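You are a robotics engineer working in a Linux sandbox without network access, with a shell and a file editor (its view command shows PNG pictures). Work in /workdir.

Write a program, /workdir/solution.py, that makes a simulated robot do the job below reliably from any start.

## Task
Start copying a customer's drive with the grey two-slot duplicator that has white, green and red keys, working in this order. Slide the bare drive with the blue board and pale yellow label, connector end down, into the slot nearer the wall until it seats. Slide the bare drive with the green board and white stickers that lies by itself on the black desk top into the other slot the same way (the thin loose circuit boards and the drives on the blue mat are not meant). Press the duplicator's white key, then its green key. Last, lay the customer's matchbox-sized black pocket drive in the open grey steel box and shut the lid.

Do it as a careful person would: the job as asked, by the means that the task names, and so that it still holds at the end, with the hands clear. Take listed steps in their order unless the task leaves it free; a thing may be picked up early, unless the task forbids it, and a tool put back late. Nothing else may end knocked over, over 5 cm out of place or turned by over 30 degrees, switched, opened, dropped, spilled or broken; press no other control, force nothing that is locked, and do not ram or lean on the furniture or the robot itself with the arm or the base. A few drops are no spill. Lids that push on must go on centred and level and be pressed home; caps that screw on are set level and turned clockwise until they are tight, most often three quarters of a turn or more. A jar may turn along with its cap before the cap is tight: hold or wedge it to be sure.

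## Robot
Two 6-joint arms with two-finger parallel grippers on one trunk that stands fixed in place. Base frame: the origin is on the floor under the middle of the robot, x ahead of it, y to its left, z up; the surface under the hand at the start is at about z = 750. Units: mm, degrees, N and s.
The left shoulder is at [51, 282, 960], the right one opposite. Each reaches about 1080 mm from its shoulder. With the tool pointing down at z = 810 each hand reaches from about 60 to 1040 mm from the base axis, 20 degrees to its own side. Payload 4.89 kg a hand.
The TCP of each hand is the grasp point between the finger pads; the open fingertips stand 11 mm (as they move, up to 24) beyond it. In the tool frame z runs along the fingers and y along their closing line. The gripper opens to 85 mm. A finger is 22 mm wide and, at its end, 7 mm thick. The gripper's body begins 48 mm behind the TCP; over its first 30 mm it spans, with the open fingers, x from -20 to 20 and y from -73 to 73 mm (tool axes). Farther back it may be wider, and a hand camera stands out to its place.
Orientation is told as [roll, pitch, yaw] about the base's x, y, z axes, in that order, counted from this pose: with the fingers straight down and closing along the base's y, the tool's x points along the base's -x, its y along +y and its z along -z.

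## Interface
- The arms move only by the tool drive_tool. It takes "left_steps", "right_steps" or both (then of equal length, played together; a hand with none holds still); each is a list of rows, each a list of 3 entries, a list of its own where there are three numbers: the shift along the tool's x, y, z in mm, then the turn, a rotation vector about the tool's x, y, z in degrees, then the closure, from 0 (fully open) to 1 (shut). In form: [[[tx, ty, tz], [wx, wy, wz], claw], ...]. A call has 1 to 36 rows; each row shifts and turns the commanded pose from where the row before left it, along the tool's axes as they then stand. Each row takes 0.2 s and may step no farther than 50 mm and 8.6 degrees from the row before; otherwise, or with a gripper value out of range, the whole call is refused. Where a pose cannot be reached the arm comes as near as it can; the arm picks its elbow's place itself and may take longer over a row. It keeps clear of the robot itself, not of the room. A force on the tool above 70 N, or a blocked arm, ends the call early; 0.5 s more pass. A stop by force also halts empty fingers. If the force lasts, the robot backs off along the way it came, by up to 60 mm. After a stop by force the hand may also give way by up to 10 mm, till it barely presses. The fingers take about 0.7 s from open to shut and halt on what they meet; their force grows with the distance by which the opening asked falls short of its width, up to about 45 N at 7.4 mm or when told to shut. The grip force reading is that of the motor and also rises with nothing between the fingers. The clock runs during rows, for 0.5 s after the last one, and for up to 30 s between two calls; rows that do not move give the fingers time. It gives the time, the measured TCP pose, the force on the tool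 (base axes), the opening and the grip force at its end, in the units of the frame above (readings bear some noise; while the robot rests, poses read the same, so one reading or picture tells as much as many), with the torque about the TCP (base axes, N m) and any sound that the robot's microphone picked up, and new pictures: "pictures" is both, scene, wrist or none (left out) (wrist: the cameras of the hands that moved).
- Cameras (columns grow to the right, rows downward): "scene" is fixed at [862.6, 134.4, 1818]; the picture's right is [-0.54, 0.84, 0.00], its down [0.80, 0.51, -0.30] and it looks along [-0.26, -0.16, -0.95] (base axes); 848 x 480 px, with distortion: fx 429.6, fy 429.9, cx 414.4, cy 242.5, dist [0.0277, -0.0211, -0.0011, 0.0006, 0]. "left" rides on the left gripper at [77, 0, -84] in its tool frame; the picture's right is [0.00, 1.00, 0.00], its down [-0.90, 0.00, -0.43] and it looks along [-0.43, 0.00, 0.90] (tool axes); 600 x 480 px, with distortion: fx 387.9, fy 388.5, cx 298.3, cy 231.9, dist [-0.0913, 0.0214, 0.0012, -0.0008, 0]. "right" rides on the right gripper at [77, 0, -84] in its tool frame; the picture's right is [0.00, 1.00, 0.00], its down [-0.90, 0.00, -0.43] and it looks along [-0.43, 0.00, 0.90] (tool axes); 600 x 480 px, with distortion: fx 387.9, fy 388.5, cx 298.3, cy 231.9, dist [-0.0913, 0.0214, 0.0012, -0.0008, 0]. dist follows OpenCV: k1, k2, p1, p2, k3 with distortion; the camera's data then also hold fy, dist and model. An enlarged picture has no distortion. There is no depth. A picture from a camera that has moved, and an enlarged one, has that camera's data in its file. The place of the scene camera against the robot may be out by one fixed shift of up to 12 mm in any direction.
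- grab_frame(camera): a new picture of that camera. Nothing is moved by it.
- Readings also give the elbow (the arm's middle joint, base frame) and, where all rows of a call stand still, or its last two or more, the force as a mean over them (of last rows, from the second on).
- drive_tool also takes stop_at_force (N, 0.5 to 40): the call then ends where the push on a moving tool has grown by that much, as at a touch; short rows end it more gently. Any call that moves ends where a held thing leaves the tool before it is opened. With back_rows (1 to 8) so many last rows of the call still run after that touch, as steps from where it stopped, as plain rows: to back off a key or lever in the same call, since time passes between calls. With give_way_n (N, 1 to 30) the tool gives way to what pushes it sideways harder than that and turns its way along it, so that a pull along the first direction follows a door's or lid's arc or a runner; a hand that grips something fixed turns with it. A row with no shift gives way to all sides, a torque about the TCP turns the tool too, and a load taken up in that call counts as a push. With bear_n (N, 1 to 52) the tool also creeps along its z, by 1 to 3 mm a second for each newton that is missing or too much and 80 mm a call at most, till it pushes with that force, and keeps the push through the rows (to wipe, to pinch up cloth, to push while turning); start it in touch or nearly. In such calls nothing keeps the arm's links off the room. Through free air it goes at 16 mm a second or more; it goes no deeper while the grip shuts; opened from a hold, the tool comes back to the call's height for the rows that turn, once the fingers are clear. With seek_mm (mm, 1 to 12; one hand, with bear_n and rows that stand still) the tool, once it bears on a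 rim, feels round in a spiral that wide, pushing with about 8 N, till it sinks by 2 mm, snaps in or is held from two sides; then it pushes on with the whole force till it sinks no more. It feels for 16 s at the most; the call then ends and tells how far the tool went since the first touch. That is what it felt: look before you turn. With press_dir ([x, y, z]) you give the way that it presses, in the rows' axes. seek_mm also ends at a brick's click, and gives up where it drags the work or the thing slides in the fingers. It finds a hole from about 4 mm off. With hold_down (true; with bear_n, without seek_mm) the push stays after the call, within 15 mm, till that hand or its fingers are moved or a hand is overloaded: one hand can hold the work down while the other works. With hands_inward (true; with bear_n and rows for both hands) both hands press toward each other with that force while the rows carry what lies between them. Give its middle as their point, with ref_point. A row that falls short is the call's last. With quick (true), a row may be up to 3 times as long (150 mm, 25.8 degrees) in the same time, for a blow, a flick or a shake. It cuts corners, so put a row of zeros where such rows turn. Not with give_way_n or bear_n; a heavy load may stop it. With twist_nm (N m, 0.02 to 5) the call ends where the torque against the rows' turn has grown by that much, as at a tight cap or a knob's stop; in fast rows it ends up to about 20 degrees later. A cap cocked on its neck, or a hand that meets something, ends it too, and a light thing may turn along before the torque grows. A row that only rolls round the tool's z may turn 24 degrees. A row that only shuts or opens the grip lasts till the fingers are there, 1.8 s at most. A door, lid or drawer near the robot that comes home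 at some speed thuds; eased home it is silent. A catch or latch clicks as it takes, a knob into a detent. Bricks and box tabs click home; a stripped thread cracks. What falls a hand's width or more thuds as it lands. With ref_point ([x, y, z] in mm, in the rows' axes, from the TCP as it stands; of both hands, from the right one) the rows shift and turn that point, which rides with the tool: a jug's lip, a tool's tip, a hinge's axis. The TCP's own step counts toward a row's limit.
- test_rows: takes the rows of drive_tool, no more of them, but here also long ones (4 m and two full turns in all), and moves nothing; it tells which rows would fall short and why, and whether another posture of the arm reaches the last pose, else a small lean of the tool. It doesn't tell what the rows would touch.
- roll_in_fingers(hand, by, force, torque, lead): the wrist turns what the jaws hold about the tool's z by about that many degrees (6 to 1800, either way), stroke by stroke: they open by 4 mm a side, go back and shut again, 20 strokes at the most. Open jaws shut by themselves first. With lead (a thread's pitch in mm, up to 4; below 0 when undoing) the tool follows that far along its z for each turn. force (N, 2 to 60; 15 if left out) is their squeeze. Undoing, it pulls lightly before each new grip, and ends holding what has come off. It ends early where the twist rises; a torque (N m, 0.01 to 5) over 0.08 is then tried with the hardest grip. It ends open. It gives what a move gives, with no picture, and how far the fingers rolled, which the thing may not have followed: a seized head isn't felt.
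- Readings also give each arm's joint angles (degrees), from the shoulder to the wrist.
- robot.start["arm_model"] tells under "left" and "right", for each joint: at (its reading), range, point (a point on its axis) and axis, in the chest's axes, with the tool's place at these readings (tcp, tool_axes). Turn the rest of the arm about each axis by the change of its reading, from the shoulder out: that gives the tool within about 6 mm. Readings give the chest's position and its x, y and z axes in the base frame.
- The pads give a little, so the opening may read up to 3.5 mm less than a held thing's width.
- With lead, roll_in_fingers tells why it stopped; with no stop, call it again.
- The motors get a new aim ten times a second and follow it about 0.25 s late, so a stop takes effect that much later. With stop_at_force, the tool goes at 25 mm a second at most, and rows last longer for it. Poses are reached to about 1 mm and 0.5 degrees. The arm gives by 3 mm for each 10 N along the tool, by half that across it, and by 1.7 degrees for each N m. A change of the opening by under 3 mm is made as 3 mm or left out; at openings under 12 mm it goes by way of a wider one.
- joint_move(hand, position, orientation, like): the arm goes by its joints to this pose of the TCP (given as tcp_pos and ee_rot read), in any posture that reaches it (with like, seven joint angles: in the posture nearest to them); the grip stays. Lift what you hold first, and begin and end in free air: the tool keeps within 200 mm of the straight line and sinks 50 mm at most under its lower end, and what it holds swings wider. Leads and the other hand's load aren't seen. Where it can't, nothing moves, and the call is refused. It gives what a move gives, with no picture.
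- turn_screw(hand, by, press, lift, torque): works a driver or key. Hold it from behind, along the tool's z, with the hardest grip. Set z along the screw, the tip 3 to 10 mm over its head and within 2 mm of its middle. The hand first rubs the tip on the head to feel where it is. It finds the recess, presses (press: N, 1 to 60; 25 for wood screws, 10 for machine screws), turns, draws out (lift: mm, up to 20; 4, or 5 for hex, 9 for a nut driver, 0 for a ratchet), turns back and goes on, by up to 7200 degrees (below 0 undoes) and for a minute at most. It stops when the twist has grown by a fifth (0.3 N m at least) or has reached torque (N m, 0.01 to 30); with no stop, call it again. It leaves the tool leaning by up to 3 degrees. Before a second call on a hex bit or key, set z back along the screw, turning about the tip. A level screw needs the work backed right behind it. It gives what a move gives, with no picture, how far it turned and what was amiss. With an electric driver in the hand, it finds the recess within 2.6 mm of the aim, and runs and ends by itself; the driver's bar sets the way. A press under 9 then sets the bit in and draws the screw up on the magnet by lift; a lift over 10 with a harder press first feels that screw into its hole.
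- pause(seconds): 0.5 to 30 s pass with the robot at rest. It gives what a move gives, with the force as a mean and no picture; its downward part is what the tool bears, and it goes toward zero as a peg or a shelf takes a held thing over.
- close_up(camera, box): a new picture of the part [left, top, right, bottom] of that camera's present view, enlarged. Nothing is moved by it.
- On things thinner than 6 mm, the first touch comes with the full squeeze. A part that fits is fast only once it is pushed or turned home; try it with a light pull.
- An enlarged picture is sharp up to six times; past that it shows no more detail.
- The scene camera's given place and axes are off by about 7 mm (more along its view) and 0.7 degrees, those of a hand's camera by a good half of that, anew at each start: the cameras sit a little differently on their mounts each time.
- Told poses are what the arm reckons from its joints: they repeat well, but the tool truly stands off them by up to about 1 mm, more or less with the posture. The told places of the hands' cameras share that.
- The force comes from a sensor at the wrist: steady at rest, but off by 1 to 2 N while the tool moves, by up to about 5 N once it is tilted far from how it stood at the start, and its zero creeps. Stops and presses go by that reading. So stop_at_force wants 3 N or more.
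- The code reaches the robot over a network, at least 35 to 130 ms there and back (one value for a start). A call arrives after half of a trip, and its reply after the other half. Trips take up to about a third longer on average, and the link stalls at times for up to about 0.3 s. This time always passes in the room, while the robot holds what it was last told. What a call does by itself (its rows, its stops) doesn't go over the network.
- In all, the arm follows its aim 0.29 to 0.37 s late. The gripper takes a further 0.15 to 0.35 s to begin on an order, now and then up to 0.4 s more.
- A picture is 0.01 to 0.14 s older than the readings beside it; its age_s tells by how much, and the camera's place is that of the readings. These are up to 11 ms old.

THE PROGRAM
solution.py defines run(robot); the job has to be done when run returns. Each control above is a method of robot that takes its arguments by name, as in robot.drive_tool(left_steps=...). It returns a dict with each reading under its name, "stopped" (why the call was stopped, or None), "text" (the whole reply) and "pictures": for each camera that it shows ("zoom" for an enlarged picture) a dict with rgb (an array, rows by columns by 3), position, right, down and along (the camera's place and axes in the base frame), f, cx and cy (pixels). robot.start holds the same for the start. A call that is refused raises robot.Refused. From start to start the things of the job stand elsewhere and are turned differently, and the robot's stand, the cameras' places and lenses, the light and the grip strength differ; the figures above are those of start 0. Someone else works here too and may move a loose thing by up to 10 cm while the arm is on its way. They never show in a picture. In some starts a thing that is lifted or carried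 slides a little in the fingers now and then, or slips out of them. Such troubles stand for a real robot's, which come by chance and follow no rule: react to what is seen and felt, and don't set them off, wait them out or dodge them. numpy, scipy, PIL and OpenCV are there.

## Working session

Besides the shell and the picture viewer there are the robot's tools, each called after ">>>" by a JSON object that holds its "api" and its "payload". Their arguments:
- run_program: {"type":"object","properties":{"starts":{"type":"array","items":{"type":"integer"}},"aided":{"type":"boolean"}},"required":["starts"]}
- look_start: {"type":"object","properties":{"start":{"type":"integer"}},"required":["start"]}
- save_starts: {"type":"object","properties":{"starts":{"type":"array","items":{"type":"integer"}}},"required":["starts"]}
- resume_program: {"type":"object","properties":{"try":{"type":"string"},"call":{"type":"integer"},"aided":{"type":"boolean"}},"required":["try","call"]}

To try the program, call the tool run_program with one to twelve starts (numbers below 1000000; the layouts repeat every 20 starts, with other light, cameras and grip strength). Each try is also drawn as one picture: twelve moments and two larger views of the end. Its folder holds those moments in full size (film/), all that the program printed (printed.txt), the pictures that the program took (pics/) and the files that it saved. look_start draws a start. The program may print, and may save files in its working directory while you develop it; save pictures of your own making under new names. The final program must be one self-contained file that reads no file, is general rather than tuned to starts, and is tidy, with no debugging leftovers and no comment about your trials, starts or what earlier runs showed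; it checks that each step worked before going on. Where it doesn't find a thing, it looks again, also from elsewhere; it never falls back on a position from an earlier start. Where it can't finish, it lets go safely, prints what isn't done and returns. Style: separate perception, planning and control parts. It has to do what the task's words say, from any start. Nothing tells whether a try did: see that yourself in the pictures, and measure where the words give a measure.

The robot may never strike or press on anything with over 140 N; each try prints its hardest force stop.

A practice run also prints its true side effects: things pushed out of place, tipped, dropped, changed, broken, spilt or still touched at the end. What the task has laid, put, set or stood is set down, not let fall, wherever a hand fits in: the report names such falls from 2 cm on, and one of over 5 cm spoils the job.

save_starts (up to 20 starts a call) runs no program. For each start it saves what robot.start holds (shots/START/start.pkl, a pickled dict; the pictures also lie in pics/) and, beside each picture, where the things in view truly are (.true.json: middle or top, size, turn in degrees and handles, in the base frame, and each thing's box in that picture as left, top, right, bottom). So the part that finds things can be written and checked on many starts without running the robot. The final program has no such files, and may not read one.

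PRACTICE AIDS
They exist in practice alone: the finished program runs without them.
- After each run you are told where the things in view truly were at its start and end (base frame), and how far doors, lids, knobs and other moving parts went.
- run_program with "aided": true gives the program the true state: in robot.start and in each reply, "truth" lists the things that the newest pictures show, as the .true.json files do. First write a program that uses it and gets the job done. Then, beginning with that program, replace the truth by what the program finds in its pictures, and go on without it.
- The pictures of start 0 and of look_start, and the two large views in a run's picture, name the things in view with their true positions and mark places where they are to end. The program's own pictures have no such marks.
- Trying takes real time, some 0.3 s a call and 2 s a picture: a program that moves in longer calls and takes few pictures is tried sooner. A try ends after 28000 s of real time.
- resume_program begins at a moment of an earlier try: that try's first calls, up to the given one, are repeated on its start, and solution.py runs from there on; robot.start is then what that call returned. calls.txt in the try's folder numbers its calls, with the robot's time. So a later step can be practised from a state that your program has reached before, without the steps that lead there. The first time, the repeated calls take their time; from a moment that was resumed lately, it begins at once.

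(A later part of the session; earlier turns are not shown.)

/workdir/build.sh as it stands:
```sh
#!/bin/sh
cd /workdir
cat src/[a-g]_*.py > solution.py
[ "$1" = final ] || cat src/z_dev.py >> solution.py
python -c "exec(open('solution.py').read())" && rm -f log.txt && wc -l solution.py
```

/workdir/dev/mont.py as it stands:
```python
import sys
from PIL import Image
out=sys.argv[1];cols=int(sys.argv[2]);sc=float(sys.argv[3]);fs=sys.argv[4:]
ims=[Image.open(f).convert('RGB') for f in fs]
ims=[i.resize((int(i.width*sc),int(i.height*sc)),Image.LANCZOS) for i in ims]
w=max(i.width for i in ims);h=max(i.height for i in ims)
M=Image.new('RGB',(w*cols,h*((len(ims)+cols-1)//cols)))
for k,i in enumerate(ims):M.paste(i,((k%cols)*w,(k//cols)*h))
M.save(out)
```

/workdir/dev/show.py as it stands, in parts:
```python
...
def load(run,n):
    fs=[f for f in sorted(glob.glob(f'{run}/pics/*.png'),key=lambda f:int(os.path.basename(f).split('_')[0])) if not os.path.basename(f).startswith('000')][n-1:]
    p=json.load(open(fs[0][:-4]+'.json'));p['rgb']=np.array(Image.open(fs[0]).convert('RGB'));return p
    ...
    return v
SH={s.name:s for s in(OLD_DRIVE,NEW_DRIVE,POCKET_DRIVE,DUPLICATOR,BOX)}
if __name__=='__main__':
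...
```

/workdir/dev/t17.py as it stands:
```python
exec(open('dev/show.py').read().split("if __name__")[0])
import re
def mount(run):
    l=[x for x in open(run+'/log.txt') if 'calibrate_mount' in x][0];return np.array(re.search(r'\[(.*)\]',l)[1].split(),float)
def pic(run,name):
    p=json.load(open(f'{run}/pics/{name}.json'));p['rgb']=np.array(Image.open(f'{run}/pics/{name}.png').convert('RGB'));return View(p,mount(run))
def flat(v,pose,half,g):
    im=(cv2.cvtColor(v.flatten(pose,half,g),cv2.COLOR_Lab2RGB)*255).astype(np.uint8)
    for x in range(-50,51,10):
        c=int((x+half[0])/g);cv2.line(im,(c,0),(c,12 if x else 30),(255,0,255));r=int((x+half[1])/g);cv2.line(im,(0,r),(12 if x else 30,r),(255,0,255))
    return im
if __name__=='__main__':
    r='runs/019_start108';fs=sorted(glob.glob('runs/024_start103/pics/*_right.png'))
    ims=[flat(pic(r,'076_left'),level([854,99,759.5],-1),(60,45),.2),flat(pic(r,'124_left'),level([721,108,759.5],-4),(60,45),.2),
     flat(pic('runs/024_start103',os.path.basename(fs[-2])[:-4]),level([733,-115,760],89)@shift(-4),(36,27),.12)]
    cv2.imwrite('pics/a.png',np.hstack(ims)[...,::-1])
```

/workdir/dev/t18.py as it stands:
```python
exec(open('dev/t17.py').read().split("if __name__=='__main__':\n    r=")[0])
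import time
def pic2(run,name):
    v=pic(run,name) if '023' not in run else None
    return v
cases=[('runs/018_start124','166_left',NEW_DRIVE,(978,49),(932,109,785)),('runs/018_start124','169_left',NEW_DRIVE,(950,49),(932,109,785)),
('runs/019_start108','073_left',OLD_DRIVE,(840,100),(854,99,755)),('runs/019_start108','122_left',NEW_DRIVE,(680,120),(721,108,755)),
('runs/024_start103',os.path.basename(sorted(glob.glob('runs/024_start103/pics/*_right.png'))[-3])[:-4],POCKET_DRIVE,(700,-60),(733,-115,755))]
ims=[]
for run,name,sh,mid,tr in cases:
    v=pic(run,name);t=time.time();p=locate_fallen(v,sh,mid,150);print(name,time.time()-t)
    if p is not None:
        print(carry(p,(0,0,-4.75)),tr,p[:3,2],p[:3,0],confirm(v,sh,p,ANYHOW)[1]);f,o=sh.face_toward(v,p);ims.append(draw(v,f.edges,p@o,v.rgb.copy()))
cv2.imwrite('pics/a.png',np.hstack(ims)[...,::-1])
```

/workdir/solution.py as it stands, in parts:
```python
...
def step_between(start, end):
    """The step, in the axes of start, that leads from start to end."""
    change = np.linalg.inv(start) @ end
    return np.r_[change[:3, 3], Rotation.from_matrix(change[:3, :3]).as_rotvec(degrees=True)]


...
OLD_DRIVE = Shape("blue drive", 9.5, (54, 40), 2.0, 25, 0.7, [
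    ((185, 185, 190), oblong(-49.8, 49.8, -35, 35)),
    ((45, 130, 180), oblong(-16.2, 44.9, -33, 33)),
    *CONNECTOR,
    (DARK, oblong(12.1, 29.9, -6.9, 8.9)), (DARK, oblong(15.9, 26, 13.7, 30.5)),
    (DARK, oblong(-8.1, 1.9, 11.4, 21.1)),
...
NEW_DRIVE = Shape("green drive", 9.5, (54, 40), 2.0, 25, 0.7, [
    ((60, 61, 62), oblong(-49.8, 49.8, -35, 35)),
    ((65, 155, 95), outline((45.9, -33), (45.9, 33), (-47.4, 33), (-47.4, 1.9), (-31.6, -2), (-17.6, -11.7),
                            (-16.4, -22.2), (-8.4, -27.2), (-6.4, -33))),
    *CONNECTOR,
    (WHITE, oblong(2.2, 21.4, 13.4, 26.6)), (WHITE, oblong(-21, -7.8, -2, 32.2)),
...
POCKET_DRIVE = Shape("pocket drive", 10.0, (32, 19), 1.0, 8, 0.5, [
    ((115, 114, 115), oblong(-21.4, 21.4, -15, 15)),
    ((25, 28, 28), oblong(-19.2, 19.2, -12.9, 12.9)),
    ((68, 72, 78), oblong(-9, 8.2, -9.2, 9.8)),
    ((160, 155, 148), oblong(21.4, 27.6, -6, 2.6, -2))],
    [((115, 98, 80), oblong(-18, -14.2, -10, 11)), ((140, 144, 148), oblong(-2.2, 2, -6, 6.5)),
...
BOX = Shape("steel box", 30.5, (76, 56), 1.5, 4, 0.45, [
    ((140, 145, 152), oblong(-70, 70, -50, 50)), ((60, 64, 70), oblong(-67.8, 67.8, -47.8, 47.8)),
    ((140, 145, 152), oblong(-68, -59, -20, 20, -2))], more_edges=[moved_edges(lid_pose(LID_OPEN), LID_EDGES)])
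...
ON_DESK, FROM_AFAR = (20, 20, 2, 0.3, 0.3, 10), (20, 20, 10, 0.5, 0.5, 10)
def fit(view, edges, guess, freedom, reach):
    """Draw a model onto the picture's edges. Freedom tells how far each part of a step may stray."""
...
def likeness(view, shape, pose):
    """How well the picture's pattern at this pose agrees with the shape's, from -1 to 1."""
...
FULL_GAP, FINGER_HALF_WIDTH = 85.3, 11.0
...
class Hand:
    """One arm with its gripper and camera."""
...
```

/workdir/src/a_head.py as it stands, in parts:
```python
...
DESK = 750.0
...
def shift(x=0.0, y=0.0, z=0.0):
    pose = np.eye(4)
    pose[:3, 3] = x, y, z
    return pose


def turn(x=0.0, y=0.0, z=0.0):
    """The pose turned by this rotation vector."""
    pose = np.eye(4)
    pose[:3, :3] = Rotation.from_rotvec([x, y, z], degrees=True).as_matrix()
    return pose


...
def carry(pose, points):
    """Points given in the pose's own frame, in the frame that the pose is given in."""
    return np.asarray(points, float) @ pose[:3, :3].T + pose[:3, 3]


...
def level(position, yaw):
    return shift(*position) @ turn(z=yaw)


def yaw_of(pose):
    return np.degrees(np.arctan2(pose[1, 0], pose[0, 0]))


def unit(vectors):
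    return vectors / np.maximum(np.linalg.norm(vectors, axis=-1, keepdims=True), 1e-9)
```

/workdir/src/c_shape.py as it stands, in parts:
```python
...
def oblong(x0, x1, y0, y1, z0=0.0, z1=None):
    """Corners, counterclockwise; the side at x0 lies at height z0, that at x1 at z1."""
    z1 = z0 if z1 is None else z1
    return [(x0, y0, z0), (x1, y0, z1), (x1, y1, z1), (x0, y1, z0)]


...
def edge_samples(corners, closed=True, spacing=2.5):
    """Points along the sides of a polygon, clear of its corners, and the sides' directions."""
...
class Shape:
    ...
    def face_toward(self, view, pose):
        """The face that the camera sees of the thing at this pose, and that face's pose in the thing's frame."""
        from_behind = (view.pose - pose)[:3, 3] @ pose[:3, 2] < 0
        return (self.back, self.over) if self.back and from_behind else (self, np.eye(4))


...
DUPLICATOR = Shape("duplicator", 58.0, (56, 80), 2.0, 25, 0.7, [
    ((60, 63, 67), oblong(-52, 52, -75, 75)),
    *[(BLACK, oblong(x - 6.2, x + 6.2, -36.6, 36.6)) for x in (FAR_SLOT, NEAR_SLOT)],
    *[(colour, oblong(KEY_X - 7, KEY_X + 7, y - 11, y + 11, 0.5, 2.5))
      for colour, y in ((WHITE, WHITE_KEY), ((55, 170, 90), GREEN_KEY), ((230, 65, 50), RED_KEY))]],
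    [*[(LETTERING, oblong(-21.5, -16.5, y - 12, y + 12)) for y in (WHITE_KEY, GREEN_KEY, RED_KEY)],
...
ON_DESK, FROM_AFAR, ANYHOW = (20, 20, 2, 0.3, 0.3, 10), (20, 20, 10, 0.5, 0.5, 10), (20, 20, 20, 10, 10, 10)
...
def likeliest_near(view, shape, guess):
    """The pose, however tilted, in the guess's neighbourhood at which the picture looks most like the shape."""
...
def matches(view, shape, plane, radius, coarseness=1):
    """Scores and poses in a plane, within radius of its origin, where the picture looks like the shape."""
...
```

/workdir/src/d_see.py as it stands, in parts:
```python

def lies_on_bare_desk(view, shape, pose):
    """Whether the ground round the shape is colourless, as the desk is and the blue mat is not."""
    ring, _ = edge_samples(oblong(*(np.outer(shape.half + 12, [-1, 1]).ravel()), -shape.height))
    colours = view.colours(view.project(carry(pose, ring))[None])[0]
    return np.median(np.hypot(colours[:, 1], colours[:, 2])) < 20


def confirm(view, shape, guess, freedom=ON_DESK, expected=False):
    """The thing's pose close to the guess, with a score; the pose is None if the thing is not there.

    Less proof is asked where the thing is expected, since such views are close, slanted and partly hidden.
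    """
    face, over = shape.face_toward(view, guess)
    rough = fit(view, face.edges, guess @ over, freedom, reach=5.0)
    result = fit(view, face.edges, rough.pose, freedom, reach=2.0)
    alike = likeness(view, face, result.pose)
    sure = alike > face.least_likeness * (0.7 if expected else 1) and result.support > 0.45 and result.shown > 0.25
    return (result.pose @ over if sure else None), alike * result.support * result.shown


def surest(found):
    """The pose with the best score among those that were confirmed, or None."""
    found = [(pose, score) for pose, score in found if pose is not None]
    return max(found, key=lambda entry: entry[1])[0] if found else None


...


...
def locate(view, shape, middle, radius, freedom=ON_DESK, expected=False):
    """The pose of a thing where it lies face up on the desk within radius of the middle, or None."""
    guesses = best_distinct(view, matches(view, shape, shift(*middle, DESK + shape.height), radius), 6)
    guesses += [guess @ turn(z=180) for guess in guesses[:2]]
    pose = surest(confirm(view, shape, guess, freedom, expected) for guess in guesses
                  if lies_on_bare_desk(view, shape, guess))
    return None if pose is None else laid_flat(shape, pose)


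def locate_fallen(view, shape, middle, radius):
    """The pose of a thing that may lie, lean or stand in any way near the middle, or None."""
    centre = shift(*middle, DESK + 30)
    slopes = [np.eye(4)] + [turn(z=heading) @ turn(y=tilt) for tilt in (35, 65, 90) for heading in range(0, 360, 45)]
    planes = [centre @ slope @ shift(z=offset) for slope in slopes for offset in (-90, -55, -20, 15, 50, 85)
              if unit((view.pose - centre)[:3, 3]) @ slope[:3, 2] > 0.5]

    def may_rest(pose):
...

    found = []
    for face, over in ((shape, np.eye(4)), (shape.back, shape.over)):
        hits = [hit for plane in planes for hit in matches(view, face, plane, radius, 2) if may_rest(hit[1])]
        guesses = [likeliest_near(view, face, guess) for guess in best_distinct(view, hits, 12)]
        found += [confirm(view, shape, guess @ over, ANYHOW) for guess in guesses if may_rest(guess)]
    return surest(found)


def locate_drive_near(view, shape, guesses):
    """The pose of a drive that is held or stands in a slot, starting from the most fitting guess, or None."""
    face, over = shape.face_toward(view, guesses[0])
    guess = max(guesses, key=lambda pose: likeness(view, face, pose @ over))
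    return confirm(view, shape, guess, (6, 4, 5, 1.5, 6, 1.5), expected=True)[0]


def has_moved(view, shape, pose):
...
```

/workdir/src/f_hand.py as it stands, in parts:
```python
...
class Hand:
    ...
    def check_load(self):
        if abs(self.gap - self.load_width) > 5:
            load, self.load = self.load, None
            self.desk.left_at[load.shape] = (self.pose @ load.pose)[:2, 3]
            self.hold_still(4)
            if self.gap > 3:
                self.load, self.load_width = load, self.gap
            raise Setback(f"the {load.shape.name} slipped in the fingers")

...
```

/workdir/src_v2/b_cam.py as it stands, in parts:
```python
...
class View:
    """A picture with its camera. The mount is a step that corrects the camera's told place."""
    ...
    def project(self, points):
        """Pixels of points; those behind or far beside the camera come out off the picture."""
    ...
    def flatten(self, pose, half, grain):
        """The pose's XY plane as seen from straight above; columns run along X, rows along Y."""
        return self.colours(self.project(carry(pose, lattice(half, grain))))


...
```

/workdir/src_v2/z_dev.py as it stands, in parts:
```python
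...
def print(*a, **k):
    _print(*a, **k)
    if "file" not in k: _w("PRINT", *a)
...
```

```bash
        """A view of a place on the desk from travel height, from well this side of the desk's far edge."""
        self.rise()
        tilt = 15 if yaw else np.interp(place[0], [350, 600, 800, 1050], [-15, 0, 0, 18])
        self.go_to_any(overlook((*place, DESK), tool_axes(yaw, tilt + more)) for more in (0, 12, -12, 24))
        return self.look()

    def see_load(self, view):
        """Note how the held drive sits in the fingers, and leave it out of the view."""
        shape = self.load.shape
        pose = locate_drive_near(view, shape, slipped_poses(self.pose, self.load))
        if pose is None:
            raise Setback(f"the {shape.name} does not sit in the fingers as it should")
        self.load = Load(shape, np.linalg.inv(self.pose) @ pose)
        view.hide(carry(pose, 1.03 * shape.corners))

    # Handling things

    def open_to(self, gap):
        self.load, self.closure = None, 1 - gap / FULL_GAP
        self.hold_still(3)

    def touch_down(self, goal, early=5.0):
        """Sink until the tool touches about at the goal, and tell how much higher that was."""
        if self.feel(raised(goal, early + 3), force=6):
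            raise HemmedIn(f"something is in the way of the {self.side} hand")
        if not self.feel(raised(goal, -10), force=4, stride=1.0):
            raise Setback(f"the {self.side} hand did not touch where it should")
        return self.pose[2, 3] - goal[2, 3]

    def grip(self, shape, grip):
        """Bring the open fingers to both sides of a thing and shut them. Beside a flat one they feel for the desk."""
        pose = self.desk[shape]
        shut = grasp(shape, pose, grip, shape.width)
        if lies_flat(shape, pose):
            above = self.touch_down(grasp(shape, pose, grip, OPEN_GAPS[shape]))
            if above > 4:
                raise HemmedIn(f"the fingers did not get down beside the {shape.name}")
            self.move(raised(shut, above + 3))
            self.move(raised(shut, above + 0.7))
        elif self.feel(shut @ shift(z=-45), shut @ shift(z=-1.5), force=5, stride=3.0):
            self.move(self.pose @ shift(z=-30), stride=10.0)
            raise HemmedIn(f"the fingers did not get in beside the {shape.name}")
        self.closure = 1.0
        self.hold_still(5)
        caught = self.gap
        if abs(caught - shape.width) > 4:
            self.let_go()
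            raise Setback(f"the fingers closed to {caught:.0f} mm, not on the {shape.name}")
        self.load, self.load_width, self.trail = Load(shape, np.linalg.inv(self.pose) @ pose), caught, [self.pose]
        self.desk.left_at[shape] = self.desk.last_seen.pop(shape)[:2, 3]

    def let_go(self):
        """Open just wide enough and draw back along the fingers."""
        if self.load:
            shape, pose = self.load.shape, self.pose @ self.load.pose
            self.desk.left_at[shape] = pose[:2, 3]
            self.desk.note(shape, pose)
        self.open_to(min(self.gap + 14, FULL_GAP))
        self.move(self.pose @ shift(z=-45), stride=10.0)

    def set_down(self, pose):
        """Lower the load to this pose, and let go once it bears there."""
        self.touch_down(holding(self.load, pose), early=12.0)
        self.let_go()

    def put_back(self):
        """Take the load back the way it came and set it down where it was."""
        origin, *since = self.trail
        back = list(itertools.dropwhile(lambda pose: is_near(pose, origin, 20, 5), since))[::-1]
        if back:
            self.move(*back)
        self.feel(origin, raised(origin, -6), force=10, stride=2.0)
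        self.let_go()

    def drag(self, touch, end):
        """Set the shut fingertips lightly on a thing and slide it along."""
        self.touch_down(touch, early=45.0)
        self.hold_still(6, bear_n=6)
        self.play(course(self.pose, [at_height(end, self.pose[2, 3])], 3.0, 2.0), bear_n=6)
        self.move(raised(self.pose, 30), stride=10.0)
EOF
cat > src/g_job.py <<'EOF'


class Scout:
    """Points the cameras at things and notes on the desk where they are."""
    SCENE_TILES = ((950, 0), (700, 0), (420, -40))
    SWEEP = ((800, -60), (800, 140), (1000, 50), (600, -120), (600, 120), (400, -120), (400, 100))

    def __init__(self, robot, desk):
        self.robot, self.desk = robot, desk

    def overview(self, shapes):
        """The rough poses of those of the things that the scene camera sees."""
        whole = View(self.robot.start["pictures"]["scene"])
        found = {}
        for tile in self.SCENE_TILES:
            missing = [shape for shape in shapes if shape not in found]
            if missing:
                middle = np.array([*tile, DESK])
                pixel, radius = whole.project(middle), 250 * whole.scale(middle)
                box = np.clip([pixel - radius, pixel + radius], 0, whole.rgb.shape[1::-1]).astype(int)
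                view = View(self.robot.close_up(camera="scene", box=box.ravel().tolist())["pictures"]["zoom"])
                poses = {shape: locate(view, shape, tile, 270, FROM_AFAR) for shape in missing}
                found.update({shape: pose for shape, pose in poses.items() if pose is not None})
        return found

    def leads(self, hand, shape):
        """Places to look for a thing and the yaw to view them with, the likeliest first."""
        if shape in self.desk.last_seen:
            yield self.desk[shape][:2, 3], 0
        if shape in self.desk.left_at:
            yield from ((self.desk.left_at[shape], yaw) for yaw in (0, 45, -45))
        hand.park()
        yield from ((pose[:2, 3], 0) for pose in self.overview([shape]).values())
        yield from ((place, 0) for place in self.SWEEP)

    def find(self, hand, shape):
        search = locate_fallen if shape in self.desk.left_at else locate
        for place, yaw in self.leads(hand, shape):
            with suppress(NoWay):
                pose = search(hand.survey(place, yaw), shape, place, 190)
                if pose is not None:
                    self.desk.note(shape, pose)
                    return
        if shape.back and shape in self.desk.last_seen:
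            self.desk.left_at[shape] = self.desk.last_seen.pop(shape)[:2, 3]
        raise Setback(f"the {shape.name} was not found")

    def find_again(self, view, shape):
        """Note the exact pose of a loose thing that should still be where it was last seen."""
        pose, _ = confirm(view, shape, self.desk[shape], ANYHOW if shape in self.desk.left_at else ON_DESK, True)
        if pose is None:
            raise Setback(f"the {shape.name} is no longer where it was")
        self.desk.note(shape, pose)

    def see_duplicator(self, view):
        """Note the duplicator's pose as it appears in a view in which drives may hide parts of it."""
        top = DESK + DUPLICATOR.height
        for shape in self.desk.last_seen.keys() & {OLD_DRIVE, NEW_DRIVE}:
            corners = carry(self.desk[shape], 1.05 * shape.corners)
            if corners[:, 2].max() > top:
                view.hide(np.maximum(corners, [-np.inf, -np.inf, top]))
        pose, _ = confirm(view, DUPLICATOR, self.desk[DUPLICATOR], (20, 20, 4, 0.3, 0.3, 10), expected=True)
        if pose is None:
            raise Setback("the duplicator is no longer where it was")
        self.desk.last_seen[DUPLICATOR] = level(pose[:3, 3], yaw_of(pose))

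    def inspect_duplicator(self, hand):
        """A close view of the duplicator's top and front. A drive that has gone astray may hide too much of it."""
        for searched in (False, True):
            if searched or DUPLICATOR not in self.desk.last_seen:
                self.find(hand, DUPLICATOR)
            duplicator = self.desk[DUPLICATOR]
            post = viewpoint(carry(duplicator, (-15, 0, 5)), tool_axes(yaw_of(duplicator), 28), 220)
            hand.rise(post[2, 3])
            hand.set_out(Plan([at_height(post, height), post])
                         for height in (max(post[2, 3], hand.pose[2, 3]), TRAVEL_HEIGHT))
            with suppress(Setback):
                self.see_duplicator(hand.look())
                return hand.view()
            if self.desk.left_at.keys() - self.desk.last_seen.keys():
                return hand.view()
        raise Setback("the duplicator cannot be made out")

    def look_into_slots(self, hand, shape):
        """The slot in which a drive stands and how far above its seat, or None and 0."""
        view = self.inspect_duplicator(hand)
        duplicator = self.desk[DUPLICATOR]
        for slot in (NEAR_SLOT, FAR_SLOT) if shape in self.desk.left_at else ():
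            view.hide(carry(duplicator, block((-52, slot - 6), (-75, 75), (-DUPLICATOR.height, 1))))
            guesses = [drive_in_slot(duplicator, slot, height) for height in np.arange(-SLOT_DEPTH, 0, 3.0)]
            pose = locate_drive_near(view, shape, guesses)
            if pose is not None and any(is_near(pose, guess, 6, 8) for guess in guesses):
                standoff = pose[2, 3] - guesses[0][2, 3]
                self.desk.note(shape, raised(guesses[0], standoff))
                return slot, standoff
        return None, 0.0

    def look_at_box(self, hand):
        """A view of the whole box and its lid from above."""
        hand.rise()
        hand.go_to_any(sorted(box_lookouts(self.desk[BOX]), key=lambda post: apart(post, hand.pose)[1]))
        return hand.look()

    def inspect_box(self, hand):
        """A view of the open box from above, and the angle of its lid."""
        for attempt in range(3):
            if attempt == 2 or BOX not in self.desk.last_seen:
                self.find(hand, BOX)
            view, before = self.look_at_box(hand), self.desk[BOX]
            box = locate(view, BOX, before[:2, 3], 120, expected=True)
            if box is not None:
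                self.desk.note(BOX, box)
                angle = lid_angle(view, box)
                if angle is not None and is_near(box, before, 25, 15):
                    return view, angle
        raise Setback("the open box cannot be made out")

    def sees_box_shut(self, hand):
        return locate(self.look_at_box(hand), SHUT_BOX, self.desk[BOX][:2, 3], 120) is not None


class Job:
    """The steps of the task. Each one looks afresh, checks its result, and may be called again after a setback."""
    ATTEMPTS = 8

    def __init__(self, robot):
        self.robot, self.desk = robot, Desk()
        self.scout = Scout(robot, self.desk)
        self.left, self.right = Hand(robot, "left", self.desk), Hand(robot, "right", self.desk)

    # Picking things up

    def take(self, hand, shape, plans):
        """Lift a thing by the first of these plans that can be followed, and give the onward poses of that plan."""
        hand.open_to(OPEN_GAPS[shape])
        grip, onward = hand.set_out(plans, upto=2).choice
        for distance in look_distances(shape, self.desk[shape]):
            hand.move(backed_off(grasp(shape, self.desk[shape], grip, OPEN_GAPS[shape]), distance))
            self.scout.find_again(hand.look(), shape)
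        try:
            hand.grip(shape, grip)
        except HemmedIn:
            self.drag_free(hand, shape)
            raise
        hand.move(raised(hand.pose, 12), stride=6.0)
        return onward

    def drag_free(self, hand, shape):
        """Slide a thing that the fingers cannot get at a little way toward the clear place before the duplicator."""
        self.scout.find(hand, shape)
        hand.open_to(0)
        pose, clearing = self.desk[shape], staging_place(self.desk[DUPLICATOR])
        plan = hand.set_out(drag_plans(shape, pose, clearing, self.desk.obstacles(apart_from=shape)))
        hand.drag(*plan.further)

    def swing_drive(self, first, *later):
        """Bring the drive that was just lifted low over the desk to above the first pose, and see how it sits."""
        hand = self.left
        further = [holding(hand.load, pose) for pose in later]
        hand.set_out(Plan(route, further) for lift in DRIVE_LIFTS
                     for route in low_routes(hand.load, hand.pose, [first], lift))
        hand.see_load(hand.look())

    def rearrange(self, shape):
        """Set a drive that cannot be taken straight to its slot down in a handier way."""
        hand, pose, obstacles = self.left, self.desk[shape], self.desk.obstacles(apart_from=shape)

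        def has_room(place, grip):
            load = gripped(shape, grip)
            return Room(obstacles, hand.outward, OPEN_GAPS[shape], load).admits(holding(load, place))

        plans = (plan for place in better_places(at_desk_level(self.desk[DUPLICATOR]), pose) for grip in ALL_GRIPS
                 if has_room(place, grip) for plan in grip_plans(shape, pose, grip, [place, place]))
        try:
            onward = self.take(hand, shape, plans)
        except NoWay:
            self.drag_free(hand, shape)
            raise
        self.swing_drive(*onward)
        hand.set_down(onward[0])
        hand.rise()

    # The drives

    def fetch_drive(self, shape, slot):
        """Take a drive from the desk, turn it, stand it upright and bring it over its slot."""
        hand = self.left
        self.scout.find(hand, shape)
        for _ in range(5):
            plans = (plan for grip in SLOT_GRIPS for plan in
                     grip_plans(shape, self.desk[shape], grip, way_into_slot(self.desk[DUPLICATOR], slot, grip)))
            try:
                onward = self.take(hand, shape, plans)
            except NoWay:
                self.rearrange(shape)
            else:
                self.swing_drive(*onward)
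                hand.move(*(holding(hand.load, pose) for pose in onward[1:3]))
                return
        raise Setback(f"the {shape.name} cannot be taken")

    def regrip(self, shape):
        """Take hold of a drive that stands in a slot."""
        hand = self.left
        hand.open_to(OPEN_GAPS[shape])
        plans = (plan for grip in SLOT_GRIPS for plan in grip_plans(shape, self.desk[shape], grip))
        grip, _ = hand.set_out(plans, upto=2).choice
        hand.grip(shape, grip)

    def enter_slot(self, slot):
        """Line the held drive up with the slot by sight and lower its end into it."""
        hand = self.left

        def tool(height, ahead=0.0, aside=0.0):
            return holding(hand.load, drive_in_slot(self.desk[DUPLICATOR] @ shift(y=aside), slot + ahead, height))

        def line_up():
            for _ in range(3):
                view = hand.look()
                hand.see_load(view)
                self.scout.see_duplicator(view)
                if is_near(at_height(hand.pose, tool(0)[2, 3]), tool(0), 3, 2):
                    break
                hand.move(tool(12), stride=10.0)

        for miss in ((0, 0), (0, 0), (1.5, 0), (-1.5, 0), (0, 1.5), (0, -1.5), (3, 0), (-3, 0)):
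            line_up()
            hand.move(tool(7, *miss))
            hand.move(tool(4, *miss))
            if not hand.feel(tool(-10, *miss), force=4, stride=1.0):
                return
            hand.move(raised(hand.pose, 12), stride=4.0)
        raise Setback(f"the {hand.load.shape.name} does not enter its slot")

    def push_home(self, slot):
        """Push the held drive straight down until it bears, and let go of it."""
        hand = self.left
        seat = at_height(hand.pose, holding(hand.load, drive_in_slot(self.desk[DUPLICATOR], slot, -SLOT_DEPTH))[2, 3])
        if hand.pose[2, 3] < seat[2, 3] + 8 or not hand.feel(raised(seat, 6), force=10, stride=2.0):
            hand.feel(raised(seat, -18), force=12, stride=1.0)
        hand.let_go()

    def load_drive(self, shape, slot):
        hand = self.left
        found, standoff = self.scout.look_into_slots(hand, shape)
        if found == slot and standoff < 2:
            return
        if found is None:
            self.fetch_drive(shape, slot)
        else:
            self.regrip(shape)
        if found not in (None, slot):
            hand.move(*(holding(hand.load, drive_in_slot(self.desk[DUPLICATOR], place, 16)) for place in (found, slot)),
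                      stride=4.0)
        if found != slot:
            self.enter_slot(slot)
        self.push_home(slot)
        found, standoff = self.scout.look_into_slots(hand, shape)
        if found != slot or standoff >= 2:
            raise Setback(f"the {shape.name} is not seated")

    # The keys

    def press_key(self, key, before, after):
        """Press a key if the display reads as it should before, and see that it then reads as it should after."""
        hand = self.left
        view = self.scout.inspect_duplicator(hand)
        if read_display(view, self.desk[DUPLICATOR]) == before:
            hand.open_to(0)
            hand.move(raised(key_touch(at_desk_level(self.desk[DUPLICATOR]), key), 35))
            self.scout.see_duplicator(hand.look())
            touch = key_touch(at_desk_level(self.desk[DUPLICATOR]), key)
            hand.move(raised(touch, 8), stride=10.0)
            hand.feel(raised(touch, -10), force=6, stride=1.0)
            hand.move(raised(touch, 25), stride=10.0)
            view = self.scout.inspect_duplicator(hand)
        word = read_display(view, self.desk[DUPLICATOR])
        if word not in after:
            raise Setback(f"the display reads {word or 'no known word'}")

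    # The box

    def pocket_drive_is_stowed(self):
        view, _ = self.scout.inspect_box(self.right)
        return POCKET_DRIVE in self.desk.left_at and holds_pocket_drive(view, self.desk[BOX])

    def stow_pocket_drive(self):
        hand = self.right
        if self.pocket_drive_is_stowed():
            return
        self.scout.find(hand, POCKET_DRIVE)
        pose, box = self.desk[POCKET_DRIVE], self.desk[BOX]
        try:
            self.take(hand, POCKET_DRIVE, (plan for grip in ALL_GRIPS for plan in grip_plans(POCKET_DRIVE, pose, grip)))
        except NoWay:
            self.drag_free(hand, POCKET_DRIVE)
            raise
        laid = hand.set_out(box_plans(hand.load, hand.pose, box), upto=-1).choice
        if has_moved(hand.look(), BOX, box):
            raise Setback("the box is no longer where it was")
        hand.set_down(laid)
        if not self.pocket_drive_is_stowed():
            raise Setback("the pocket drive is not in the box")

    def shut_lid(self):
        hand = self.right
        if self.scout.sees_box_shut(hand):
            return
        _, angle = self.scout.inspect_box(hand)
        hand.open_to(LID_GAP)
        first, *arc, last, free, clear = hand.set_out(lid_plans(self.desk[BOX], angle)).further
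        hand.move(first @ shift(z=-32))
        if has_moved(hand.look(), BOX, self.desk[BOX]):
            raise Setback("the box is no longer where it was")
        if hand.feel(first, force=4, stride=2.0) or hand.feel(*arc, force=10):
            hand.move(hand.pose @ shift(z=-50), stride=10.0)
            raise Setback("the fingers met something at the lid")
        hand.move(last, stride=1.5)
        hand.move(free, stride=0.8)
        hand.move(clear, stride=10.0)
        if not self.scout.sees_box_shut(hand):
            raise Setback("the lid is not shut")

    # The whole

    def prepare(self):
        self.right.park()
        self.left.park()
        self.desk.last_seen.update(self.scout.overview([DUPLICATOR, OLD_DRIVE, NEW_DRIVE, POCKET_DRIVE, BOX]))
        self.left.calibrate()

    def change_hands(self):
        self.left.park()
        self.right.calibrate()

    def free_hands(self):
        """Put back what is still held, or else set it down where it is, and get the hands up."""
        for hand in (self.left, self.right):
            with suppress(Setback, self.robot.Refused):
                if hand.load:
                    hand.put_back()
            with suppress(Setback, self.robot.Refused):
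                if hand.load:
                    hand.feel(at_height(hand.pose, DESK), force=6)
                    hand.let_go()
                hand.rise()

    def achieve(self, name, step):
        """Try a step until it has worked, and tell whether it did."""
        for hand in (self.left, self.right):
            hand.dead_ends.clear()
        for _ in range(self.ATTEMPTS):
            try:
                step()
                return True
            except (Setback, self.robot.Refused) as setback:
                print(f"Setback while trying to {name}: {setback}")
                self.free_hands()
        return False

    def withdraw(self):
        for hand in (self.left, self.right):
            with suppress(Setback, self.robot.Refused):
                hand.park()


def run(robot):
    job = Job(robot)
    steps = [("look over the desk", job.prepare),
             ("seat the blue drive in the far slot", lambda: job.load_drive(OLD_DRIVE, FAR_SLOT)),
             ("seat the green drive in the near slot", lambda: job.load_drive(NEW_DRIVE, NEAR_SLOT)),
             ("press the white key", lambda: job.press_key(WHITE_KEY, "STANDBY", ["READY"])),
             ("press the green key", lambda: job.press_key(GREEN_KEY, "READY", ["CLONING", "CLONED"])),
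             ("change hands", job.change_hands),
             ("lay the pocket drive in the box", job.stow_pocket_drive),
             ("shut the lid", job.shut_lid)]
    while steps and job.achieve(*steps[0]):
        steps.pop(0)
    job.withdraw()
    print("Not done: " + "; ".join(name for name, _ in steps) if steps else "All steps are done.")
EOF
python - <<'EOF'
import re
p='/workdir/src/a_head.py';s=open(p).read()
s=s.replace('''def carry(pose, points):''','''def is_near(first, second, distance, angle):
    between = apart(first, second)
    return between[0] < distance and between[1] < angle


def carry(pose, points):''')
s=s.replace('''def level(position, yaw):''','''def raised(pose, height):
    return shift(z=height) @ pose


def at_height(pose, height):
    return raised(pose, height - pose[2, 3])


def level(position, yaw):''')
open(p,'w').write(s)
p='/workdir/src/c_shape.py';s=open(p).read()
s=s.replace("known = any(np.all(np.less(apart(pose, other), (12, 25))) for other in poses)","known = any(is_near(pose, other, 12, 25) for other in poses)")
open(p,'w').write(s)
p='/workdir/src/d_see.py';s=open(p).read()
s=s.replace('''def lies_flat(shape, pose):''','''def bottom_of(shape, pose):
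    return carry(pose, shape.corners)[:, 2].min()


def lies_flat(shape, pose):''')
s=s.replace("return DESK - 20 < carry(pose, shape.corners)[:, 2].min() < DESK + DUPLICATOR.height + 20","return DESK - 20 < bottom_of(shape, pose) < DESK + DUPLICATOR.height + 20")
open(p,'w').write(s)
p='/workdir/src/g_job.py';s=open(p).read()
s=s.replace("at_desk_level(self.desk[DUPLICATOR])","self.desk.duplicator")
open(p,'w').write(s)
p='/workdir/src/f_hand.py';s=open(p).read()
s=s.replace('''    def note(self, shape, pose):''','''    @property
    def duplicator(self):
        """The duplicator's pose at its true height rather than at the height at which it appeared."""
        return laid_flat(DUPLICATOR, self[DUPLICATOR])

    def note(self, shape, pose):''')
open(p,'w').write(s)
EOF
cat dev/ev.py | head -30
```

```text
import pickle,sys,time,glob
exec(''.join(open(f).read() for f in sorted(glob.glob('src/[a-d]_*.py'))))
def rgb(l):return (cv2.cvtColor(l,cv2.COLOR_Lab2RGB)*255).astype(np.uint8)
def truth(T,shape):
    if shape in(OLD_DRIVE,NEW_DRIVE):
        t=T['old customer drive' if shape is OLD_DRIVE else 'new blank drive'];return level([*t['centre'][:2],759.5],t['yaw']-90)
    if shape is POCKET_DRIVE:
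        t=T['small pocket drive'];return level([*t['centre'][:2],760],t['yaw']+90)@shift(-4)
    if shape is DUPLICATOR:
        t=T["duplicator's target bay"];return level([*t['top'][:2],808],t['yaw']+90)@shift(6)
    if shape is BOX:
        t=T['steel drive box'];return level([*t['top'][:2],784],t['yaw']+90)@shift(-7)
def draw(view,edges,pose,im=None,col=(255,0,255)):
    im=view.rgb.copy() if im is None else im
    for u in view.project(carry(pose,edges.points)):cv2.circle(im,(int(u[0]*16),int(u[1]*16)),10,col,-1,cv2.LINE_AA,4)
    return im
np.set_printoptions(precision=1,suppress=True,linewidth=200)
```

```bash
cd /workdir; python - <<'EOF'
p='/workdir/src/f_hand.py';s=open(p).read()
s=s.replace('''        if abs(self.gap - self.load_width) > 5:
            load,''','''        if abs(self.gap - self.load_width) > 5 or "left the tool" in (self.reading["stopped"] or ""):
            load,''')
open(p,'w').write(s)
EOF
cat > dev/t19.py <<'EOF'
exec(open('dev/t17.py').read().split("if __name__=='__main__':\n    r=")[0])
# chroma of the cloth, the mat and the desk
for run in sorted(glob.glob('runs/018*'))+sorted(glob.glob('runs/017*')):
    p=json.load(open(f'{run}/pics/000_scene.json'));p['rgb']=np.array(Image.open(f'{run}/pics/000_scene.png').convert('RGB'));v=View(p)
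    out=[]
    for f in sorted(glob.glob(run+'/pics/*_left.png'))[1:3]:
        v2=pic(run,os.path.basename(f)[:-4])
        lab=v2.lab;ch=np.hypot(lab[...,1],lab[...,2]);blue=(lab[...,2]<-8)
        out.append(np.percentile(ch[blue],[10,30,50,70,90]) if blue.sum()>3000 else None)
    lab=v.lab;ch=np.hypot(lab[...,1],lab[...,2]);
    f=lambda P:np.percentile(np.hypot(*v.flatten(shift(*P,750),(40,40),4)[...,1:].reshape(-1,2).T),[25,50,75])
    print(run,out,'scene cloth',f((590,-135)),'mat',f((600,420)))
EOF
python dev/t19.py 2>&1 | cut -c1-250
```

```text
runs/018_start102 [array([17.9, 37.4, 49.3, 52.7, 56. ]), None] scene cloth [7.5 7.9 8.2] mat [ 0.9  2.1 14. ]
runs/018_start105 [array([17.5, 35.2, 47.4, 50.9, 55. ]), array([11.3, 11.7, 11.9, 13.1, 24.5])] scene cloth [8.2 8.8 9.4] mat [ 2.2  5.  29.9]
runs/018_start106 [array([ 9.8, 10.5, 23.8, 49.7, 55.2]), array([10.1, 10.6, 10.9, 11.3, 14. ])] scene cloth [10.1 10.2 10.4] mat [1.3 2.4 8.8]
runs/018_start108 [array([11.7, 12.4, 13. , 35. , 53.6]), array([11.4, 12. , 12.3, 12.7, 13.9])] scene cloth [ 9.9 10.4 10.8] mat [42.9 47.6 49.3]
runs/018_start110 [array([10. , 10.6, 11.2, 44.3, 52.1]), array([11.2, 11.7, 12. , 12.3, 13.3])] scene cloth [ 9.8 10.2 10.4] mat [47.4 50.6 51.8]
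runs/018_start112 [array([10.9, 14.9, 15.4, 45.5, 54. ]), array([15.3, 16.4, 16.6, 16.8, 17.1])] scene cloth [14.7 15.1 15.6] mat [ 4.8  6.  17.9]
runs/018_start121 [array([18.1, 39.2, 52.1, 55.9, 59.6]), None] scene cloth [4.3 4.6 4.9] mat [ 2.2  5.2 41.7]
runs/018_start124 [array([13.1, 14.1, 20.2, 50.9, 58.7]), array([13.1, 13.9, 14.3, 14.6, 15.4])] scene cloth [12.9 13.2 13.5] mat [ 3.3  4.8 12.5]
runs/017_start101 [array([15.7, 33.5, 42.7, 45.4, 48.1]), None] scene cloth [6.  6.8 7.3] mat [ 2.  28.9 47.3]
runs/017_start103 [array([ 9.8, 27.2, 49.4, 54.4, 58. ]), array([ 8.9,  9.2,  9.5, 10.2, 22.8])] scene cloth [7.8 8.  8.2] mat [ 3.3  7.8 51.6]
runs/017_start104 [array([10.5, 10.9, 21.9, 50.7, 56.3]), array([11.3, 11.8, 12. , 12.2, 12.8])] scene cloth [10.2 10.4 10.6] mat [ 3.1  4.2 21.7]
runs/017_start107 [array([ 9.8, 24. , 46.9, 52.2, 55.9]), array([ 9.6,  9.9, 10.2, 10.5, 20.6])] scene cloth [7.1 7.4 7.7] mat [ 3.4 38.9 45.7]
runs/017_start109 [array([12.2, 13.6, 20.9, 50.7, 56.8]), array([13.8, 14.5, 14.8, 15.1, 16.1])] scene cloth [10.2 10.6 10.8] mat [ 3.1  4.2 19.6]
runs/017_start111 [array([12.1, 14.8, 36.9, 52.2, 57.2]), array([13.1, 14. , 14.2, 14.4, 26.6])] scene cloth [11.7 12.1 12.4] mat [0.5 1.  9.8]
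runs/017_start113 [array([ 9.5, 12.4, 25.8, 53.9, 58.3]), array([13. , 13.3, 13.5, 13.7, 14.4])] scene cloth [5.3 5.6 6. ] mat [10.3 45.4 47.6]
runs/017_start119 [array([17.4, 32. , 51.7, 55. , 57.7]), None] scene cloth [3.3 4.3 6.1] mat [ 2.6 32.4 48.5]
```

```bash
cd /workdir; python - <<'EOF'
p='/workdir/src/d_see.py';s=open(p).read()
a=s.index('def lies_on_bare_desk');b=s.index('def confirm')
s=s[:a]+'''def is_off_the_mat(view, shape, pose):
    """Whether the ground round a thing lacks the strong colour of the blue mat."""
    ring, _ = edge_samples(oblong(*(np.outer(shape.half + 12, [-1, 1]).ravel())))
    colours = view.colours(view.project(carry(level([*pose[:2, 3], DESK], yaw_of(pose)), ring))[None])[0]
    return np.median(np.hypot(colours[:, 1], colours[:, 2])) < 27


'''+s[b:]
s=s.replace("if lies_on_bare_desk(view, shape, guess))","if is_off_the_mat(view, shape, guess))")
a=s.index('def locate_fallen');b=s.index('def locate_drive_near')
s=s[:a]+'''def locate_fallen(view, shape, middle, radius):
    """The pose of a thing that may lie, lean or stand in any way near the middle, or None."""
    def may_rest(pose):
        return -20 < bottom_of(shape, pose) - DESK < DUPLICATOR.height + 20

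    def search(planes, coarseness, count):
        for face, over in ((shape, np.eye(4)), (shape.back, shape.over)):
            hits = sorted((hit for plane in planes for hit in matches(view, face, plane, radius, coarseness)),
                          key=lambda hit: -hit[0])
            for guess in best_distinct(view, (hit for hit in hits[:600] if may_rest(hit[1])), count):
                guess = likeliest_near(view, face, guess) @ over
                if may_rest(guess) and is_off_the_mat(view, shape, guess):
                    yield confirm(view, shape, guess, ANYHOW)

    pose = surest(search([shift(*middle, DESK + shape.height)], 1, 3))
    if pose is not None:
        return pose
    centre = shift(*middle, DESK + 30)
    slopes = [np.eye(4)] + [turn(z=heading) @ turn(y=tilt) for tilt in (35, 65, 90) for heading in range(0, 360, 45)]
    planes = [centre @ slope @ shift(z=offset) for slope in slopes for offset in (-90, -55, -20, 15, 50, 85)
              if unit((view.pose - centre)[:3, 3]) @ slope[:3, 2] > 0.5]
    return surest(search(planes, 2, 12))


'''+s[b:]
open(p,'w').write(s)
EOF
sed -i 's/locate_fallen(v,sh,mid,150)/locate_fallen(v,sh,mid,190)/' dev/t18.py
python -m cProfile -s tottime dev/t18.py 2>&1 | head -32 | cut -c1-180
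```

```text
166_left 4.884266138076782
[931.9 108.  785.1] (932, 109, 785) [-0.6 -0.   0.8] [-0.8  0.  -0.6] 0.6903709790396232
169_left 30.67441487312317
073_left 3.85959792137146
[853.6  99.4 756.7] (854, 99, 755) [-0.  0. -1.] [ 1. -0. -0.] 0.8174373805522919
122_left 4.985387325286865
[852.8  99.5 756.8] (721, 108, 755) [-0.  0. -1.] [ 1. -0. -0.] 0.9008663574402982
064_right 101.62280321121216
         4323570 function calls (4306452 primitive calls) in 147.472 seconds

   Ordered by: internal time

   ncalls  tottime  percall  cumtime  percall filename:lineno(function)
    11258   79.522    0.007   79.522    0.007 {matchTemplate}
    20829   18.775    0.001   21.557    0.001 <string>:101(project)
    11258   10.237    0.001   10.237    0.001 {warpAffine}
    28517    4.751    0.000    4.763    0.000 <string>:56(carry)
    34918    2.942    0.000    2.942    0.000 {remap}
    21667    2.889    0.000    2.921    0.000 shape_base.py:380(stack)
    32996    2.843    0.000    2.843    0.000 {GaussianBlur}
    34257    2.639    0.000  130.521    0.004 <string>:440(matches)
    16204    2.257    0.000   11.920    0.001 <string>:416(likeness)
    31333    1.649    0.000    1.999    0.000 <string>:27(turn)
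   116501    1.612    0.000    1.612    0.000 {method 'reduce' of 'numpy.ufunc' objects}
    11258    1.542    0.000    3.179    0.000 _type_check_impl.py:373(nan_to_num)
    42714    1.457    0.000    1.457    0.000 _methods.py:98(_clip)
    11258    1.025    0.000    1.025    0.000 {dilate}
    11258    1.006    0.000    1.006    0.000 {method 'nonzero' of 'numpy.ndarray' objects}
    40039    0.632    0.000    0.632    0.000 {method 'astype' of 'numpy.ndarray' objects}
      866    0.596    0.001    0.596    0.001 {resize}
   139488    0.564    0.000    0.568    0.000 {built-in method numpy.array}
    16498    0.531    0.000    3.963    0.000 <string>:276(pattern)
```

```bash
cd /workdir; python - <<'EOF'
p='/workdir/src/d_see.py';s=open(p).read()
s=s.replace("def search(planes, coarseness, count):","def search(planes, reach, coarseness, count):")
s=s.replace("matches(view, face, plane, radius, coarseness)","matches(view, face, plane, reach, coarseness)")
s=s.replace("DESK + shape.height)], 1, 3))","DESK + shape.height)], radius, 1, 3))")
s=s.replace("search(planes, 2, 12))","search(planes, 1.4 * shape.length, 2, 12))")
open(p,'w').write(s)
EOF
ls runs/024_start103/pics | tail -8; python dev/mont.py pics/a.png 3 1 $(ls runs/024_start103/pics/*_right.png | tail -3)
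```

```text
045_right.json
045_right.png
064_right.json
064_right.png
067_right.json
067_right.png
071_right.json
071_right.png
```

View /workdir/pics/a.png

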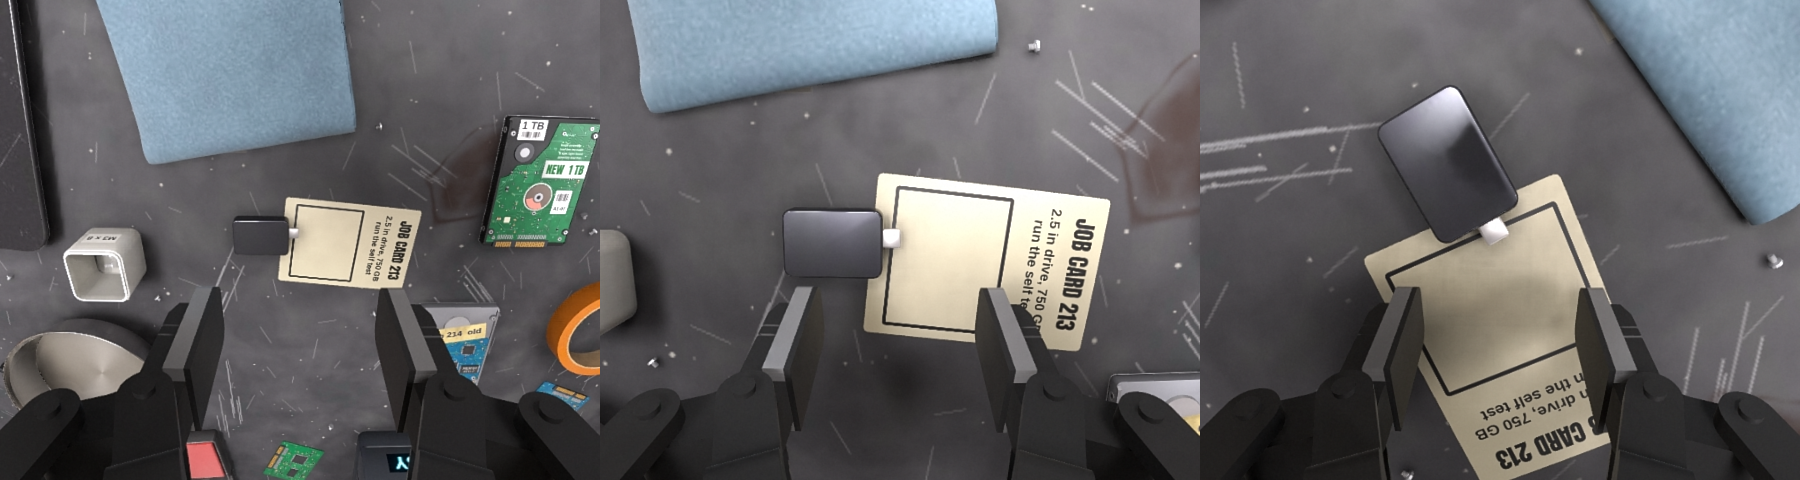

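```bash
cd /workdir; cat > src/z_dev.py <<'EOF'


# ---- development logging (not part of the final program)
import pickle, traceback, sys, os, time, random
np.set_printoptions(precision=1, suppress=True, linewidth=220)
_LOG = open("log.txt", "w")
_S = dict(n=0, p=0, truth={}, pics=[], drop=None)
def _w(*a): print(*a, file=_LOG, flush=True)
def _stack():
    fr = sys._getframe(); names = []; hand = None
    while fr:
        if isinstance(fr.f_locals.get("self"), Hand) and hand is None: hand = fr.f_locals["self"]
        if fr.f_code.co_name not in ("_stack", "call", "call1", "play", "hold_still", "run", "_run", "<lambda>", "wrap", "<module>", "_run_code", "achieve", "go_to_any", "_run_module_as_main"): names.append(fr.f_code.co_name)
        fr = fr.f_back
    return names, hand
class _Robot:
    def __init__(s, r):
        s.r = r; s.start = r.start; s.Refused = r.Refused; s.note(r.start)
        if "scene" not in s.start["pictures"]: s.start = dict(s.start, pictures=s.grab_frame(camera="scene")["pictures"])
    def note(s, r):
        for t in r.get("truth") or []: _S["truth"][t["name"] + ("" if "centre" in t else "_top")] = t
    def __getattr__(s, name):
        def call1(**kw):
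            _S["n"] += 1
            r = getattr(s.r, name)(**kw); s.note(r)
            if r.get("pictures"): _S["p"] += 1
            if name == "drive_tool":
                k = "left" if "left_steps" in kw else "right"
                ex = [x for x in r["text"].split("\n") if not x.startswith(("left_", "right_", "chest", "t:", "stopped", "truth", "hardest", "stops so")) and "joints allow" not in x and "picture" not in x]
                names, _ = _stack()
                if "look" not in names[:2] or r["stopped"]: _w(f"#{_S['n']} t{r['t']:.0f} {k[0]} {'<'.join(names[:3])} n{len(kw[k+'_steps'])}", np.array(r[k + "_tcp_pos"]), np.array(r[k + "_ee_rot"]), "F", np.array(r.get(k + "_mean force", r[k + "_ft_force"])),
                   "gap", r[k + "_finger_gap"], "j6", r[k + "_joint angles"][-1], ("STOP " + r["stopped"][8:60]) if r["stopped"] else "", *[x[:90] for x in ex])
            elif name == "test_rows" and "every row is in reach" not in r: _w(f"#{_S['n']} test", r["text"][28:110])
            return r
        def call(**kw):
            d = _S["drop"]
            if d and name == "drive_tool":
                names, hand = _stack(); key = hand.side + "_steps"
                if hand.load and hand.load.shape is d[0] and d[1] in names[:3] and "look" not in names and len(kw[key]) >= d[3]:
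                    _S["drop"] = None; k = max(1, int(d[2] * len(kw[key]))); z = [0., 0., 0.]
                    _w("DROP", d[0].name, d[1], k, "of", len(kw[key]))
                    r = call1(**{key: kw[key][:k] + [[z, z, max(0., 1 - (hand.gap + 7) / FULL_GAP)]] * 2 + [[z, z, 1.]] * 1})
                    return dict(r, stopped="stopped: the held thing left the tool")
            return call1(**kw)
        return call
def _truth(shape):
    T = _S["truth"]
    try:
        if shape in (OLD_DRIVE, NEW_DRIVE):
            t = T["old customer drive" if shape is OLD_DRIVE else "new blank drive"]
            return level([*t["centre"][:2], 759.5], t["yaw"] - 90) if t["tilt"] < 3 and t["centre"][2] < 757 else (t["centre"], t["yaw"], t["tilt"])
        if shape is POCKET_DRIVE:
            t = T["small pocket drive"]; return level([*t["centre"][:2], t["centre"][2] + 5], t["yaw"] + 90) @ shift(-4) if t["tilt"] < 3 else (t["centre"], t["yaw"], t["tilt"])
        if shape is DUPLICATOR:
            t = T["duplicator's target bay_top"]; return level([*t["top"][:2], 808], t["yaw"] + 90) @ shift(6)
        if shape is BOX:
            t = T["steel drive box_top"]; return level([*t["top"][:2], 780.5], t["yaw"] + 90) @ shift(-7)
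    except KeyError: return None
_confirm = confirm
def confirm(view, shape, guess, freedom=ON_DESK, expected=False):
    pose, score = _confirm(view, shape, guess, freedom, expected)
    if pose is not None or sys._getframe(1).f_code.co_name not in ("<genexpr>", "search"):
        face, over = shape.face_toward(view, guess)
        f = fit(view, face.edges, fit(view, face.edges, guess @ over, freedom, 5.).pose, freedom, 2.); T = _truth(shape); P = f.pose @ over
        _w("   ", f"p{_S['p']}", face.name, "OK" if pose is not None else "NO", f"like {likeness(view, face, f.pose):.2f} sup {f.support:.2f} shown {f.shown:.2f}",
           *(("err", step_between(T, P)) if isinstance(T, np.ndarray) else ("mid", carry(P, (0, 0, -4.75)), "X", P[:3, 0] * 57.3, "Z", P[:3, 2] * 57.3, "true", T)))
        _S["pics"].append((_S["p"], face.name, guess, f.pose, np.packbits(view.clear), view.pose))
    return pose, score
def _logged(name):
    f = globals()[name]
    def wrap(*a, **k):
        r = f(*a, **k); _w("    ", name, "->", r); return r
    globals()[name] = wrap
for _n in ("calibrate_mount", "lid_angle", "read_display", "holds_pocket_drive", "has_moved"): _logged(_n)
_take = Hand.grip
def _grip(self, shape, grip):
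    _w("    ", shape.name, grip); return _take(self, shape, grip)
Hand.grip = _grip
_print = print
def print(*a, **k):
    _print(*a, **k)
    if "file" not in k: _w("PRINT", *a)
_run = run
def run(robot):
    try: _run(_Robot(robot))
    except Exception: _w(traceback.format_exc()); _print(traceback.format_exc()[-600:])
    pickle.dump(_S["pics"], open("fits.pkl", "wb"))
EOF
sed -i 's/SH={s.name:s for s in(OLD_DRIVE,NEW_DRIVE,POCKET_DRIVE,DUPLICATOR,BOX)}/SH={s.name:s for s in(OLD_DRIVE,NEW_DRIVE,POCKET_DRIVE,DUPLICATOR,BOX,COVER,POCKET_BACK,SHUT_BOX)}/' dev/show.py
./build.sh; python -m pyflakes solution.py 2>&1 | head; awk 'length>120{print FILENAME": "FNR}' src/[a-g]*.py
```

```text
1656 solution.py
python3.13: No module named pyflakes
```

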